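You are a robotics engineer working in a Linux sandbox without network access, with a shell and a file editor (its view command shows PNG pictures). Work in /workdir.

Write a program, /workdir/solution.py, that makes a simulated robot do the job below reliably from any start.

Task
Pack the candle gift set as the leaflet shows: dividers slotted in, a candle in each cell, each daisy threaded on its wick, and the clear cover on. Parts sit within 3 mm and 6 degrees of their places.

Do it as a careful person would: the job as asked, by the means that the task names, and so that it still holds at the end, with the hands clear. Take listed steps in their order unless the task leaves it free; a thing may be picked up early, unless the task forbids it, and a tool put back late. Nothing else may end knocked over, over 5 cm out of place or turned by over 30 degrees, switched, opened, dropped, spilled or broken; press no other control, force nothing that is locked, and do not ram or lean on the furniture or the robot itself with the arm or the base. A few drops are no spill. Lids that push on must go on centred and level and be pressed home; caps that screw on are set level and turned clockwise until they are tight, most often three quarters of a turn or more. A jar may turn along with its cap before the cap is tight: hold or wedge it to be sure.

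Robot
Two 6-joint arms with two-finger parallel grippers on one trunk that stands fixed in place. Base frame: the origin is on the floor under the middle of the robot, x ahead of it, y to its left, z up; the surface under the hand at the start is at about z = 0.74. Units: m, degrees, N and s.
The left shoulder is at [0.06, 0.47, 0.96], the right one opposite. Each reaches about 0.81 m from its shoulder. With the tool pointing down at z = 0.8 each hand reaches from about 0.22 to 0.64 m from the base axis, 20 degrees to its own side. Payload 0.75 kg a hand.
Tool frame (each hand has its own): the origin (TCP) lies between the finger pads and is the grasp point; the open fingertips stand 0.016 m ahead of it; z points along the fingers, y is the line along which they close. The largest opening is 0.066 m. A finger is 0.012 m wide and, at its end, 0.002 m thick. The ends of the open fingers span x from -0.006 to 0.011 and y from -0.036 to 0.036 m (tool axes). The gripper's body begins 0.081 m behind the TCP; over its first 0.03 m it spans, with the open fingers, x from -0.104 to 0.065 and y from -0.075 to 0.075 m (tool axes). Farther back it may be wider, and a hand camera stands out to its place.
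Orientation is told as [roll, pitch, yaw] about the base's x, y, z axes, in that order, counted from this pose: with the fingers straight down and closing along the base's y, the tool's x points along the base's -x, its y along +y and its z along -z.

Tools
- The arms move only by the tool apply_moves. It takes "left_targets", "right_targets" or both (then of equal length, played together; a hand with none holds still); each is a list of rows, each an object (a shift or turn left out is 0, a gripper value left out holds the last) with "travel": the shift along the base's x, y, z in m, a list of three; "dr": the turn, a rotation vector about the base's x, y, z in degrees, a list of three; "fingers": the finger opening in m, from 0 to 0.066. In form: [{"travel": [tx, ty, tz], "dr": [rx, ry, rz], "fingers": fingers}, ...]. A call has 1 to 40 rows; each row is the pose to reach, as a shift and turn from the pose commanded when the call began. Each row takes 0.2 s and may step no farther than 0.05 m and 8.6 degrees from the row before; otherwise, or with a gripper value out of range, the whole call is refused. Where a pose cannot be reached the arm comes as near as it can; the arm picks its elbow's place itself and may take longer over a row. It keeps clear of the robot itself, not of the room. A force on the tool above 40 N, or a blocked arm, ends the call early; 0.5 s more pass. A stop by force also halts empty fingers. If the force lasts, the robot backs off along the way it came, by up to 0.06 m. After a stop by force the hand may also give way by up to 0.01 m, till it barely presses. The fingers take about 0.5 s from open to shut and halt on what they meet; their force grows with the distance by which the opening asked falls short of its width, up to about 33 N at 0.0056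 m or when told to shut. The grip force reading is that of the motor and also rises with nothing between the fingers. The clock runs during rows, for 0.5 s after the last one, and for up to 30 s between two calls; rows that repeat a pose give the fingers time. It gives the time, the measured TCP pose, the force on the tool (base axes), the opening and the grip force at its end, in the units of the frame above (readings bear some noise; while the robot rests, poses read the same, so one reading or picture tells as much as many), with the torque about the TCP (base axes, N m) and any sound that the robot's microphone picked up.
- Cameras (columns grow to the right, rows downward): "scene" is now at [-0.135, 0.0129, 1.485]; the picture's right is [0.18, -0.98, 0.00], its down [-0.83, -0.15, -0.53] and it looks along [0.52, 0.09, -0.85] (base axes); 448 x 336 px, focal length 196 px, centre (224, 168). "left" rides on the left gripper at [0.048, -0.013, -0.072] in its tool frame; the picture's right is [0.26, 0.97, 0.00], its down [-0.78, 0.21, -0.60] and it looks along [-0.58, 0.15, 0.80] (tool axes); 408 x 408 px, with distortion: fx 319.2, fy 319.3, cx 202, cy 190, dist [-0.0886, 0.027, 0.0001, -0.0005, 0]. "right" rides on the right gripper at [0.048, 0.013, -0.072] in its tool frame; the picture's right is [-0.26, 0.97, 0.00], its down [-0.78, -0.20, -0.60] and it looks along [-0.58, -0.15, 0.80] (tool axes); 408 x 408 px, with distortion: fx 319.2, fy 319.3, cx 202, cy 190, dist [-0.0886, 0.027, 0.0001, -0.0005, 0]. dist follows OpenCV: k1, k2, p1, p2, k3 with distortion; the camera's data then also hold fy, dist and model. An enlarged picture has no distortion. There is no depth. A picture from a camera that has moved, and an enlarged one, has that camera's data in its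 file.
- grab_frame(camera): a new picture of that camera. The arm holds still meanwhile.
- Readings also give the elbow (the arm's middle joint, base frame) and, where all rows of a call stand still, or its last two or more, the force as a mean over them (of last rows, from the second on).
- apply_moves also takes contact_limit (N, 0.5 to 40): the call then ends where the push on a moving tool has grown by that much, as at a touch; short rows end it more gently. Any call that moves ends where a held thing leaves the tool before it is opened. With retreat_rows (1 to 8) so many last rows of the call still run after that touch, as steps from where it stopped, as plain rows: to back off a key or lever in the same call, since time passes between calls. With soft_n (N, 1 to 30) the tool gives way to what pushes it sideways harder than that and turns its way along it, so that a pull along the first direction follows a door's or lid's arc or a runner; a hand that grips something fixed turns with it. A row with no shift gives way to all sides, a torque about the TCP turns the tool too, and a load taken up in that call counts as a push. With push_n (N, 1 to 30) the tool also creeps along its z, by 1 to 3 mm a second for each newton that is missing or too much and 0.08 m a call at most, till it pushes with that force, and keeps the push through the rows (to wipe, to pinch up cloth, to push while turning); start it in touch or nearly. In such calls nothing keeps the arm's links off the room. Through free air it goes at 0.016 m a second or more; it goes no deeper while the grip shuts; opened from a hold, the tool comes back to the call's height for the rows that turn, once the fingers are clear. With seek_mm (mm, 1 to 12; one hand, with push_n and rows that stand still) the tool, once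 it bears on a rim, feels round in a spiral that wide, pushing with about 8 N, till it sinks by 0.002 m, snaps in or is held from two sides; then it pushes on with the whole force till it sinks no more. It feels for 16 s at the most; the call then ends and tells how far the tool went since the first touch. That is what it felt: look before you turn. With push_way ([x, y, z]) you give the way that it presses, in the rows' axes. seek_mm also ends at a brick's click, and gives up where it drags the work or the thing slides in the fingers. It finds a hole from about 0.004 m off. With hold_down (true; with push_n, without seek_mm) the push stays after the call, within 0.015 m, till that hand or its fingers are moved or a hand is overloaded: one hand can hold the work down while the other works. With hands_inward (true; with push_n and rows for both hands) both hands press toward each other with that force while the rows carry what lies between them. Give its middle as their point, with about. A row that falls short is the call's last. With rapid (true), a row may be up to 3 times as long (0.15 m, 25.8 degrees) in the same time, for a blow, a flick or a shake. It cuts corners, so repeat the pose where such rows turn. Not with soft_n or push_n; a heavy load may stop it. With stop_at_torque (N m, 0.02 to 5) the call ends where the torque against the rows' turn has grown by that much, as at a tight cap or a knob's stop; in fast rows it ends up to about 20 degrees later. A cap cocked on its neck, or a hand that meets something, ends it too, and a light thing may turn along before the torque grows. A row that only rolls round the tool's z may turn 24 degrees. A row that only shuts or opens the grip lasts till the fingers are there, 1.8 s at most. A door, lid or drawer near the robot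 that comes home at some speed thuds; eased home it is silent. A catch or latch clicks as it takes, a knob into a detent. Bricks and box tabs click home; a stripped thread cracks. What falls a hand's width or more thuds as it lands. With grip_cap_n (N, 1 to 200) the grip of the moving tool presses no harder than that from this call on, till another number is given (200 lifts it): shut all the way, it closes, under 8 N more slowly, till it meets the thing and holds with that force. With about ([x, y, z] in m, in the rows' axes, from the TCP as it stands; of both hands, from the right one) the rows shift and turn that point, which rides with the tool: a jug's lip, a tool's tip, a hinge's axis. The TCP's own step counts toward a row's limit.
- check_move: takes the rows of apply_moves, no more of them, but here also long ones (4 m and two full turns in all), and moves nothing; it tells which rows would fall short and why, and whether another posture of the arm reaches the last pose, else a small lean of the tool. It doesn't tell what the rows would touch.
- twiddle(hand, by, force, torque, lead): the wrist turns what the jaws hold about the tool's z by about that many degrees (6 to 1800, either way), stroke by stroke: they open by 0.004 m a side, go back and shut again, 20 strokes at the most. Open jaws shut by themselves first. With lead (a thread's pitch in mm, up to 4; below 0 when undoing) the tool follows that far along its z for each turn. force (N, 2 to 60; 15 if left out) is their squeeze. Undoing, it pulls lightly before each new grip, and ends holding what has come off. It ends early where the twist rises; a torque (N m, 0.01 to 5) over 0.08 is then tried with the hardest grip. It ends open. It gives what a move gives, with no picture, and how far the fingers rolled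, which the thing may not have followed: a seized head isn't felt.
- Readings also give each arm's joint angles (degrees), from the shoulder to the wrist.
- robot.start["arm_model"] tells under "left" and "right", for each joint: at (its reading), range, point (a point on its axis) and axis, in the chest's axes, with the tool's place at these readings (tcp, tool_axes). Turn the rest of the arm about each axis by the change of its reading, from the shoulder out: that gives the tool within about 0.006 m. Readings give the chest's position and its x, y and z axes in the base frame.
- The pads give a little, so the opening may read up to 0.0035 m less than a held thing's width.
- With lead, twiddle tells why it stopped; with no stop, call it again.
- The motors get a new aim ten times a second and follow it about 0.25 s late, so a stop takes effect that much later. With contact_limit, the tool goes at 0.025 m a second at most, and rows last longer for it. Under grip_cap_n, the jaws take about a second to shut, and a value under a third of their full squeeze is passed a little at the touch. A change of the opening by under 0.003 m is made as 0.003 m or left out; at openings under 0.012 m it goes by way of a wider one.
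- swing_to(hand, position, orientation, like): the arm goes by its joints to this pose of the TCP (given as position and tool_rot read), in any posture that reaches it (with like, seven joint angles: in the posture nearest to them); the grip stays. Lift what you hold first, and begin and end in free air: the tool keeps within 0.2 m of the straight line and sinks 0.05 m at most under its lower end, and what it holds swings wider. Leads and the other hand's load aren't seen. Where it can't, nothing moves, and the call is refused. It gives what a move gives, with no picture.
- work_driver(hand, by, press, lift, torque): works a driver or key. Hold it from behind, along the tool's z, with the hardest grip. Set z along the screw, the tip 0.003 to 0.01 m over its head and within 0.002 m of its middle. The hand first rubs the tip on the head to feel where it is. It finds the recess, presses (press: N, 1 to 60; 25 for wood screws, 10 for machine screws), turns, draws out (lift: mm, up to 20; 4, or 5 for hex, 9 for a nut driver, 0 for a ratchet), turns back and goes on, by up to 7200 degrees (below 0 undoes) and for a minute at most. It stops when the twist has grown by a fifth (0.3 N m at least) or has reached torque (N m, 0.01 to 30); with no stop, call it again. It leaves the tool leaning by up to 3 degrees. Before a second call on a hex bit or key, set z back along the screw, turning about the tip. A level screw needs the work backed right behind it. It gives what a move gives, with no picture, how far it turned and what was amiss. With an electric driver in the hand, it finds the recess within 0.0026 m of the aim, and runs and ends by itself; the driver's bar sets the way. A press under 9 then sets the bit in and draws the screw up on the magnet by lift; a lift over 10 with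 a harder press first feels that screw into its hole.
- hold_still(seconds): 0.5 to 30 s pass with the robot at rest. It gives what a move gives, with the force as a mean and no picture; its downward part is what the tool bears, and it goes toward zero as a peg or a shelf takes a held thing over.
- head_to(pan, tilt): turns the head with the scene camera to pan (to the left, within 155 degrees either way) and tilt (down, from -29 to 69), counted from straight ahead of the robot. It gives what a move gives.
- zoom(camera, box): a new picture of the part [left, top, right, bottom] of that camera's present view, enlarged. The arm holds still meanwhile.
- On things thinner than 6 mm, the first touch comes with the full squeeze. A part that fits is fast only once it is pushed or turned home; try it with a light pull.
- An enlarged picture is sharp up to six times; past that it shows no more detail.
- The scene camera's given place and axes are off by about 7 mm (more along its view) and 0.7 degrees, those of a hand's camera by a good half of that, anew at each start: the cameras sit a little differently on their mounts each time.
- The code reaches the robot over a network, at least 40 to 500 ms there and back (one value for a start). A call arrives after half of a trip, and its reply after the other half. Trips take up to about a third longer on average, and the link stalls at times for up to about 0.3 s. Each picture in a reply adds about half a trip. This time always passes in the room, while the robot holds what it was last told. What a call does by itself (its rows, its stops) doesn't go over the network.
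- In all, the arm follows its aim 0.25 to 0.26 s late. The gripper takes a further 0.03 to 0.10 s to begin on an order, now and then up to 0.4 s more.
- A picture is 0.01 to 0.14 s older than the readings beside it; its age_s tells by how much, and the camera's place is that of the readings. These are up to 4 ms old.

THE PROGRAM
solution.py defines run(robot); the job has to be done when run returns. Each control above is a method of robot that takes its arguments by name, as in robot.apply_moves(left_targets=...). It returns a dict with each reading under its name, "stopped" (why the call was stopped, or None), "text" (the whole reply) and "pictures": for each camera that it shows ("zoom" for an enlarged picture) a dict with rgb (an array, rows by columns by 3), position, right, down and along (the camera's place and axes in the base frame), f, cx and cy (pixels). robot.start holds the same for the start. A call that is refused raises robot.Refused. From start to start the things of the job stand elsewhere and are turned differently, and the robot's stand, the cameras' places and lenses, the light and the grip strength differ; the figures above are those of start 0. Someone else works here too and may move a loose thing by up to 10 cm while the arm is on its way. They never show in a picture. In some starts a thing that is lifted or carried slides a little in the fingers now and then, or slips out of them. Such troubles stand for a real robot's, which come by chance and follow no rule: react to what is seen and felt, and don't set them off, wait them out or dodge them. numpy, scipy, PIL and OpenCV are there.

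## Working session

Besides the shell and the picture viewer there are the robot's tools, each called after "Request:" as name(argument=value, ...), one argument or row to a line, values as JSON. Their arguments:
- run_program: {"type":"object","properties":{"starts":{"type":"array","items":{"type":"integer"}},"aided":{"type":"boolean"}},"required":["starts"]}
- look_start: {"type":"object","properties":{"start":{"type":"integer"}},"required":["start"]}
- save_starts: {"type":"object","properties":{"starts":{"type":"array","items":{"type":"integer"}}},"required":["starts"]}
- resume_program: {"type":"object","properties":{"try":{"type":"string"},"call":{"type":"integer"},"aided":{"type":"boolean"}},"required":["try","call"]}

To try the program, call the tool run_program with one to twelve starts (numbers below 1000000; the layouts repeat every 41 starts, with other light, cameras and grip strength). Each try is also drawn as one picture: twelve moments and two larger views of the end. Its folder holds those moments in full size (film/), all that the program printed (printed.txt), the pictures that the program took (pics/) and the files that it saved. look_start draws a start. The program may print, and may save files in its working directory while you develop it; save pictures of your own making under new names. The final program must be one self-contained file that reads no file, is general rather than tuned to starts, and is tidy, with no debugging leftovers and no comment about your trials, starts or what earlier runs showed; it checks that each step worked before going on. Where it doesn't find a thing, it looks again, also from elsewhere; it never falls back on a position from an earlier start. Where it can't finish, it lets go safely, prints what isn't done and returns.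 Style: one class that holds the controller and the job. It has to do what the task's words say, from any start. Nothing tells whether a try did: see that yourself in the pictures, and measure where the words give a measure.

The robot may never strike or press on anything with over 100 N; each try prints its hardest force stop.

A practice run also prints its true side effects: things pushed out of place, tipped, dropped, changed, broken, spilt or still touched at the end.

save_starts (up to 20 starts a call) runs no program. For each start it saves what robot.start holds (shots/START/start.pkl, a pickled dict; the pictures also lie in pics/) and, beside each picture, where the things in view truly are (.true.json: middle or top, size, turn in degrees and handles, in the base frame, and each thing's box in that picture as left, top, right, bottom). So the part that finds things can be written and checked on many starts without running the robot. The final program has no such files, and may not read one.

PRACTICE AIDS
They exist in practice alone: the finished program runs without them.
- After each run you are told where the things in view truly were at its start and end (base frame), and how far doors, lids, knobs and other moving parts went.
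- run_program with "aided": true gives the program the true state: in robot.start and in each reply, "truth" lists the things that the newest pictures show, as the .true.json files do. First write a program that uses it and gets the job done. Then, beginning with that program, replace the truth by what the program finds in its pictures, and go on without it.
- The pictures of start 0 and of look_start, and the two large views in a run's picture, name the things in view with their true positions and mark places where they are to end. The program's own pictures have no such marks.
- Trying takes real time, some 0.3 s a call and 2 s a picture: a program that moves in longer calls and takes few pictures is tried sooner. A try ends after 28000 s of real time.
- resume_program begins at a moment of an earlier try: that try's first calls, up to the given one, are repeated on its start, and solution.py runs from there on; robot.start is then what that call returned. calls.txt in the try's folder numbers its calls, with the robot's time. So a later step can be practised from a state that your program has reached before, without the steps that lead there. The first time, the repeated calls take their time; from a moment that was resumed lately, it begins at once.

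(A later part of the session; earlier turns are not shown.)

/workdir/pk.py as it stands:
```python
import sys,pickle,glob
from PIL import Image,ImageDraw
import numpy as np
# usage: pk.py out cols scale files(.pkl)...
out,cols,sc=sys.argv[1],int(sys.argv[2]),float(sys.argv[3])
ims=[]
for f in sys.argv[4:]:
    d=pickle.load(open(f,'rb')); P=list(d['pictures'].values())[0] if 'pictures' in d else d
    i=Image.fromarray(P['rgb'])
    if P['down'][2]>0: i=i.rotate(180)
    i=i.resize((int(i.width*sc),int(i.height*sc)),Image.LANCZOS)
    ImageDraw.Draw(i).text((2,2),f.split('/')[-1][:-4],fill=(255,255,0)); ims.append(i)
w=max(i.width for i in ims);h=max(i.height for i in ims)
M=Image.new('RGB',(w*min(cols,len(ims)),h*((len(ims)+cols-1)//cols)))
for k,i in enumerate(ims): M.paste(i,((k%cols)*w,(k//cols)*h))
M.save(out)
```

View /workdir/tmp/a.png

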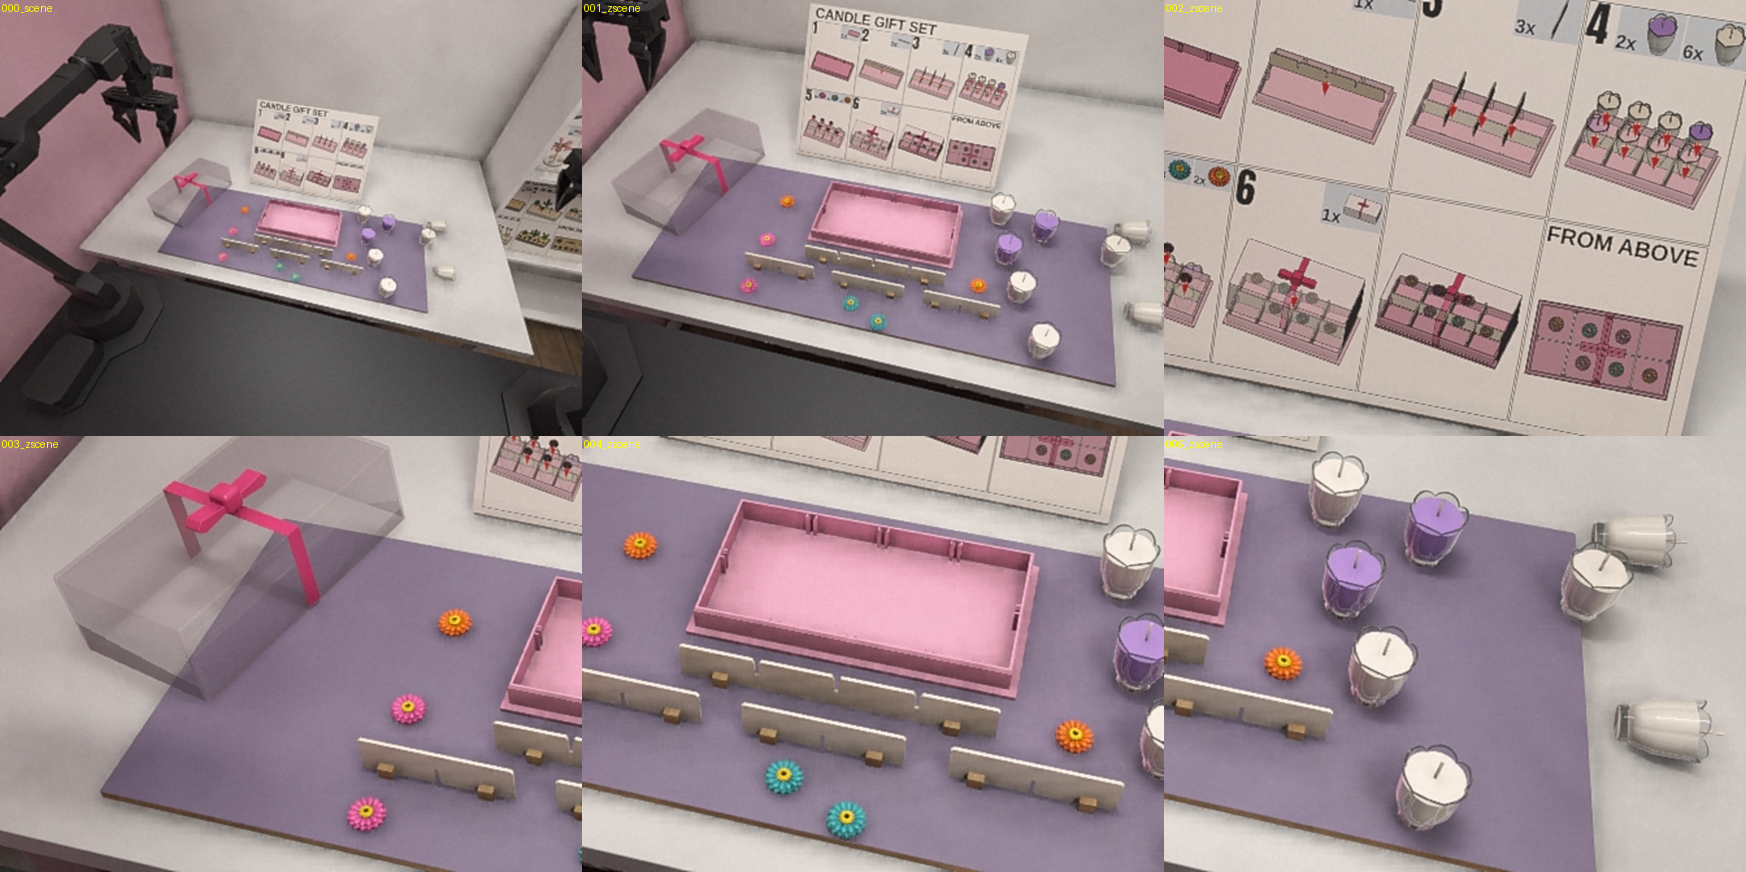

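View /workdir/tmp/b.png

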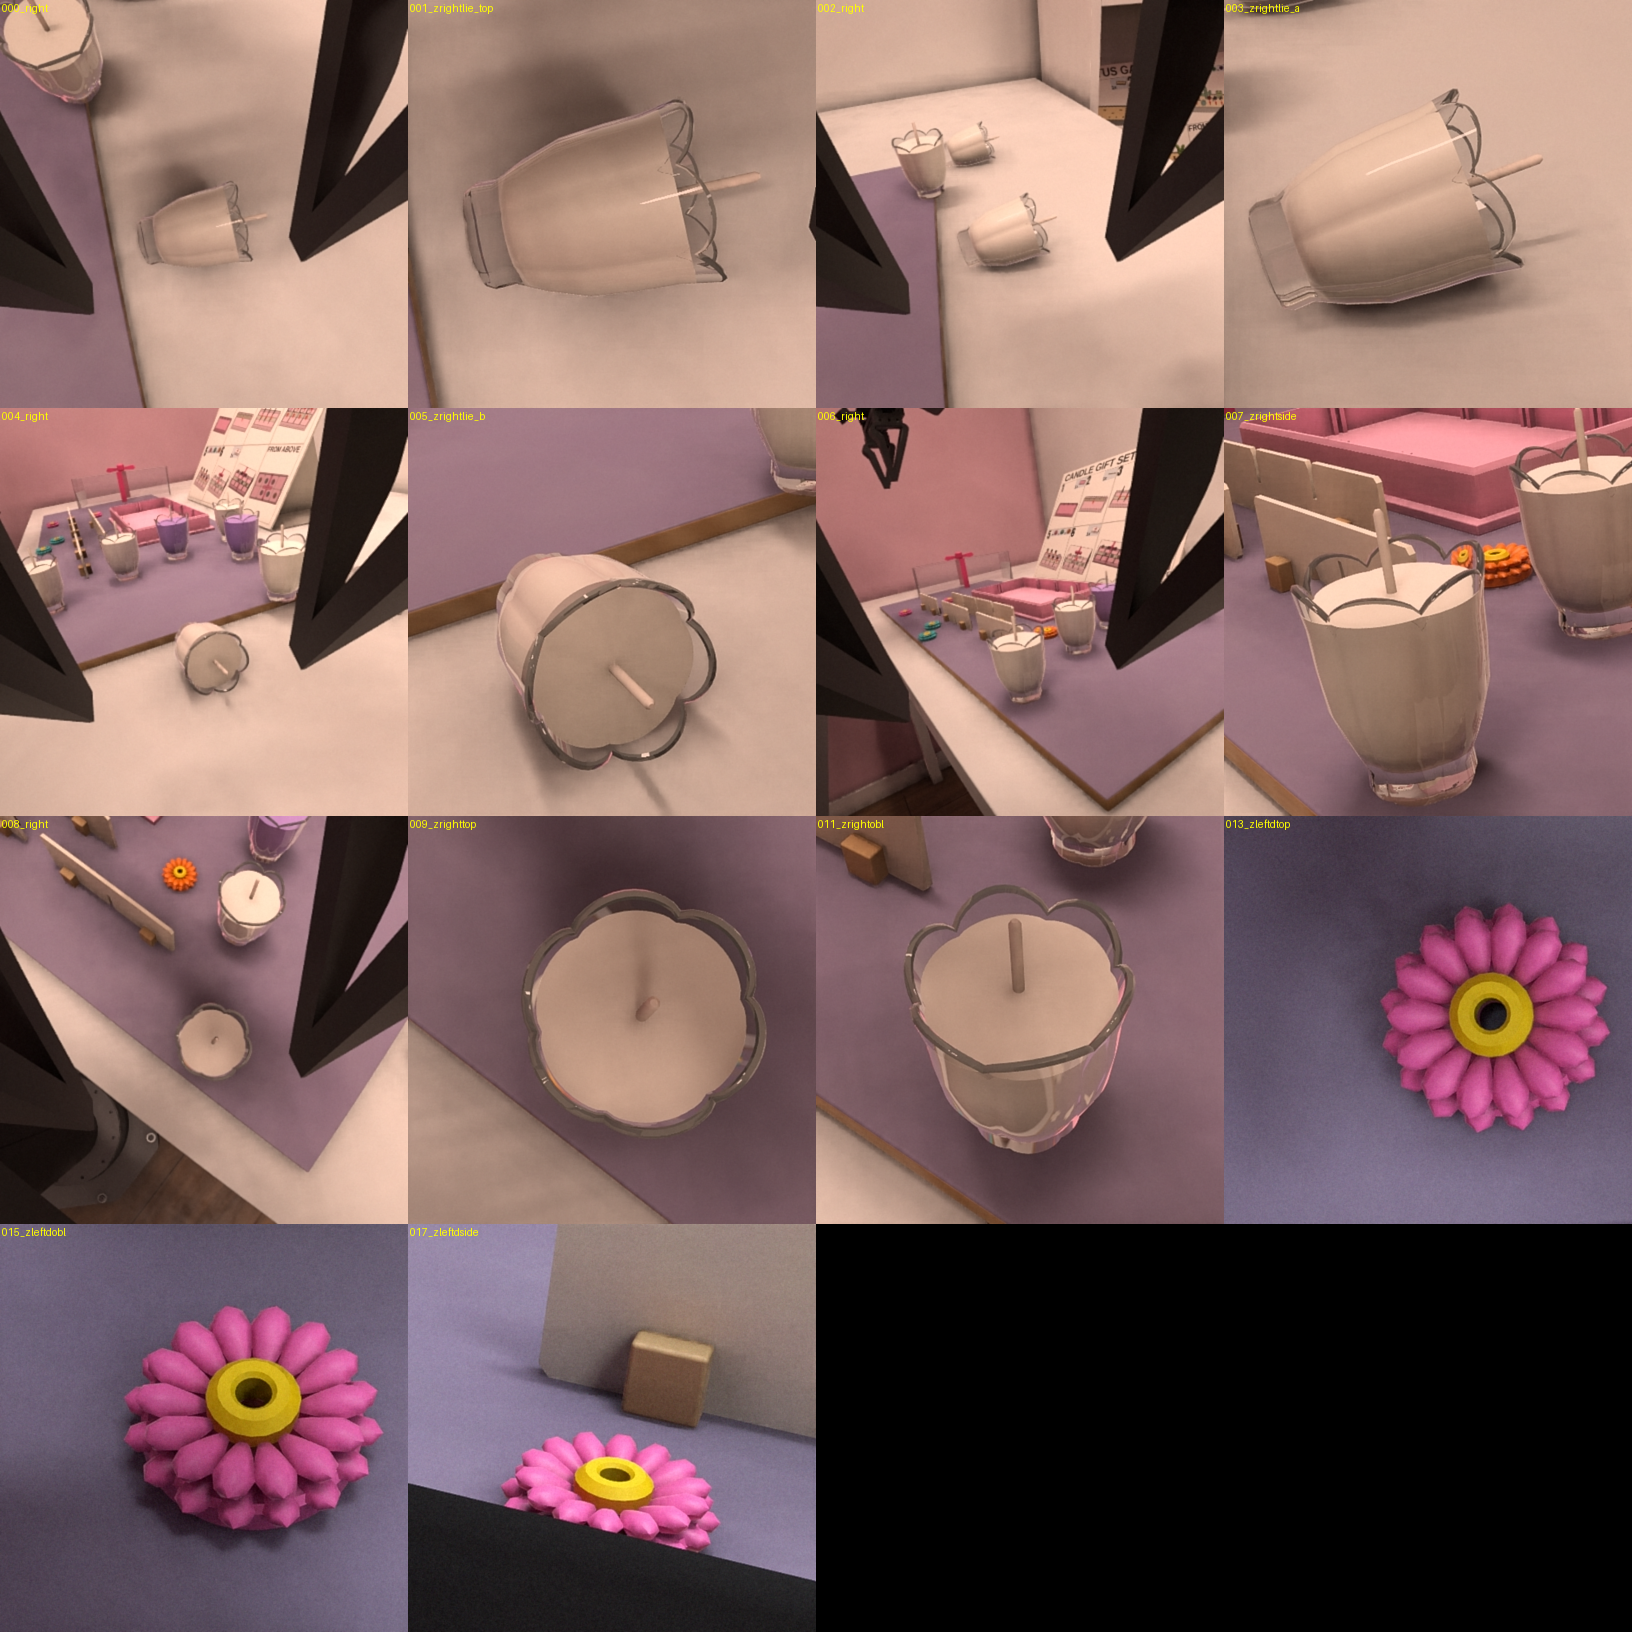

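View /workdir/tmp/c.png

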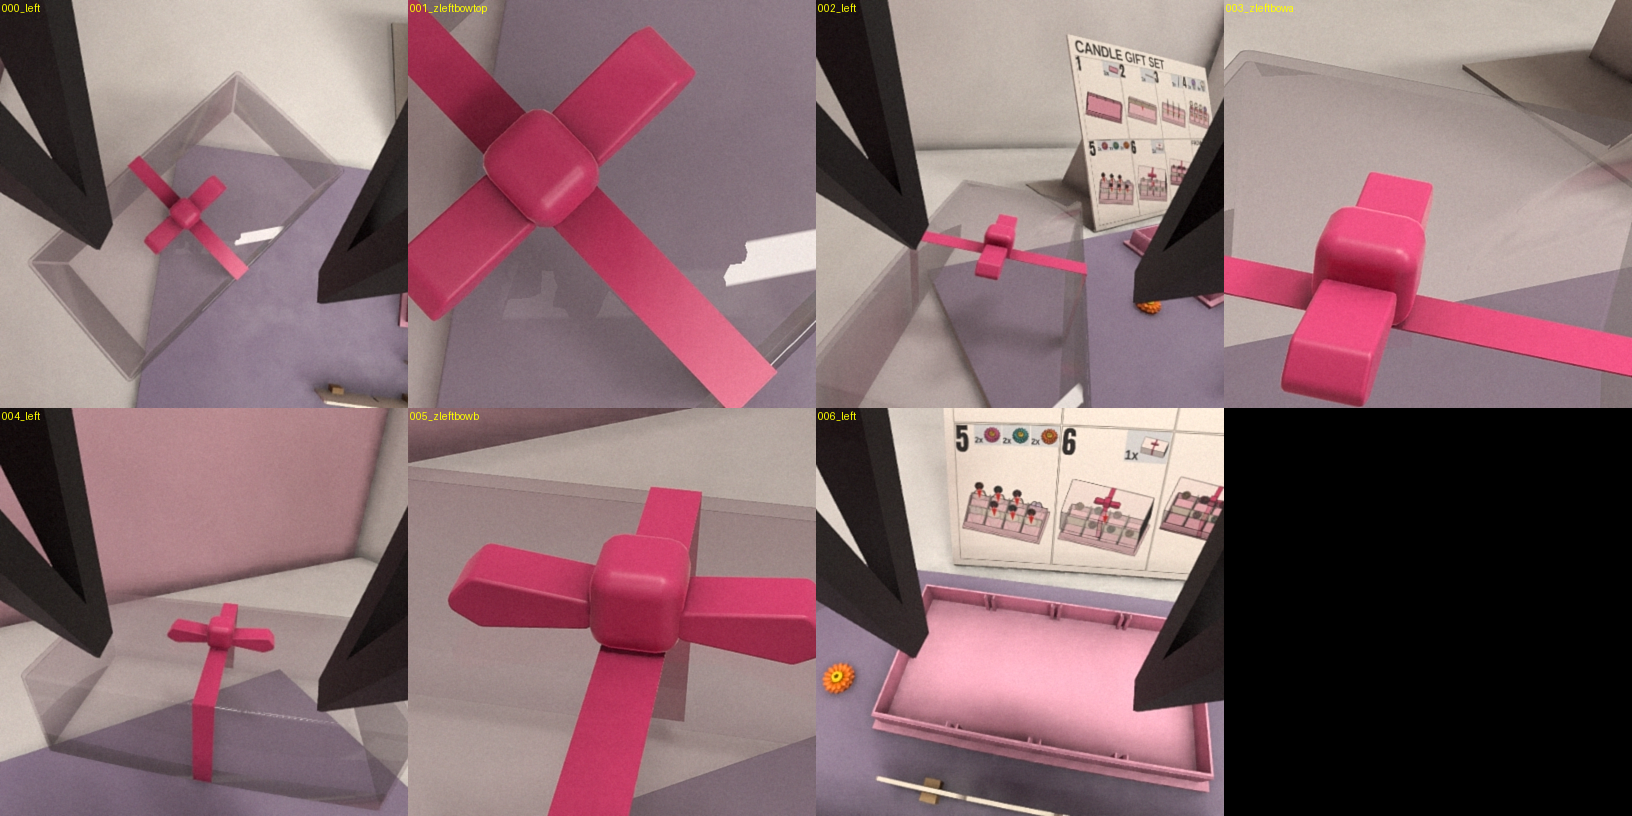

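```bash
cd /workdir; python3 -c "
import pickle,glob,json,numpy as np
d=pickle.load(open('shots/3/start.pkl','rb'))
for h in ('left','right'):
  m=d['arm_model'][h]
  for k in m: print(h,k,np.round(m[k],3).tolist())
print({k:(v if k!='rgb' else v.shape) for k,v in d['pictures']['left'].items()})
names=set()
for f in glob.glob('shots/*/pics/*.true.json'):
  for t in json.load(open(f))['things']: names.add(t['name'])
for f in glob.glob('runs/005*/*.pkl'):
  for t in pickle.load(open(f,'rb')).get('truth',[]): names.add(t['name'])
print(names)
print(d['text'][-600:])
"; cat runs/008_start3/solution.py | tail -40
```

```text
left at [62.79, 30.43, 0.0, 49.71, 0.04, 100.87, 62.46]
left range [[-175.0, 175.0], [-104.0, 70.0], [0.0, 0.0], [2.0, 178.0], [-175.0, 175.0], [-105.0, 126.0], [-175.0, 175.0]]
left point [[0.06, 0.47, -0.048], [0.06, 0.47, 0.0], [0.06, 0.47, 0.0], [0.153, 0.289, 0.228], [0.243, 0.114, 0.263], [0.288, 0.026, 0.28], [0.287, 0.028, 0.175]]
left axis [[0.0, 0.0, -1.0], [0.889, 0.457, 0.0], [0.0, 0.0, 0.0], [0.889, 0.457, 0.0], [-0.45, 0.876, -0.171], [0.889, 0.457, -0.001], [0.009, -0.015, 1.0]]
        s.log.append((h,tag,p.copy(),R.copy(),{k:v for k,v in l.items() if k not in('pictures',)}))
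        if not s.quiet: print(tag,h[0],'t',l['time_s'],np.round(p,4),'err',np.round(e,1),np.round(er,1),'F',l[h+'_wrist_force'],'o',l[h+'_opening'],l[h+'_grip_force'],l['stopped'] or '',flush=True)
    def keep(s,r,tag):
        r=dict(r); r['last']={k:v for k,v in s.last.items() if k not in('pictures','truth')}; r['cmd']={h:[a.copy() for a in v] for h,v in s.cmd.items()}
        pickle.dump(r,open(f'{s.n:03d}_{tag}.pkl','wb')); s.n+=1
    def grab(s,cam,tag=''):
        r=s.r.grab_frame(camera=cam); s.keep(r,cam+tag); s.pic=r['pictures'][cam]; return r
    def zoom(s,cam,box,tag=''):
        r=s.r.zoom(camera=cam,box=[float(b) for b in box]); s.keep(r,'z'+cam+tag); return r
    def zoom_at(s,cam,p,w,tag=''):
        P=s.pic; d=np.array(p)-P['position']; z=d@P['along']
        u,v=P['cx']+P['f']*(d@P['right'])/z,P['cy']+P['f']*(d@P['down'])/z
        hw=P['f']*w/z/2; H,W=P['rgb'].shape[:2]; hh=hw*H/W
        u=np.clip(u,hw,W-hw);v=np.clip(v,hh,H-hh)
        return s.zoom(cam,[u-hw,v-hh,u+hw,v+hh],tag)
    def view(s,h,target,az,lean,dist,roll=0):
        R=pose_dir(az,lean,roll); c=CAMP[h]; d=R@(-c/np.linalg.norm(c))
        p=np.array(target)-d*(dist-np.linalg.norm(c))
        p0=s.cmd[h][0]
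        return s.move(h,p,R,hold=2)
    def done(s): pickle.dump(s.log,open('log.pkl','wb'))
def run(robot):
    b=B(robot); b.quiet=True
    pickle.dump(robot.start,open('start.pk','wb'))
    ty=[t for t in robot.start['truth'] if t['name']=='long divider'][0]['centre']; T=np.array([ty[0]+0.107,ty[1],0.76])
    b.move('right',[0.33,-0.42,1.05],[0,0,0])
    b.move('left',[0.36,0.35,1.0],[0,0,0])
    rng=np.random.default_rng(1)
    for h in ('left','right'):
        n=0
        while n<(26 if h=='left' else 8):
            az=rng.uniform(-70,10) if h=='left' else rng.uniform(10,70)
            roll=rng.choice([0,0,0,0,70,-70,-110]) if h=='left' else 0
            lean=rng.uniform(-15,25) if h=='left' else rng.uniform(0,30)
            tg=T+[rng.uniform(-.04,.02),rng.uniform(-.08,.08) if h=='left' else rng.uniform(-.12,-.02),0]; dist=rng.uniform(0.19,0.3)
            R=pose_dir(az,lean,roll); c=CAMP[h]; d=R@(-c/np.linalg.norm(c)); p=tg-d*(dist-np.linalg.norm(c))
            if stretch(h,p,R)>0.585 or p[2]<0.86: continue
            b.move(h,p,R,hold=2); b.grab(h); n+=1
        b.move(h,[0.36,0.4*(1 if h=='left' else -1),1.05],[0,0,0])
    b.done()Traceback (most recent call last):
  File "<string>", line 6, in <module>
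    for k in m: print(h,k,np.round(m[k],3).tolist())
                          ~~~~~~~~^^^^^^^^
    return _wrapfunc(a, 'round', decimals=decimals, out=out)
    return _wrapit(obj, method, *args, **kwds)
    result = getattr(arr, method)(*args, **kwds)
numpy._core._exceptions._UFuncOutputCastingError: Cannot cast ufunc 'multiply' output from dtype('float64') to dtype('bool') with casting rule 'same_kind'
```

```bash
cd /workdir; python3 pk.py tmp/a.png 4 1 runs/005_start*/001_zscene.pkl
```

```text
(no output)
```

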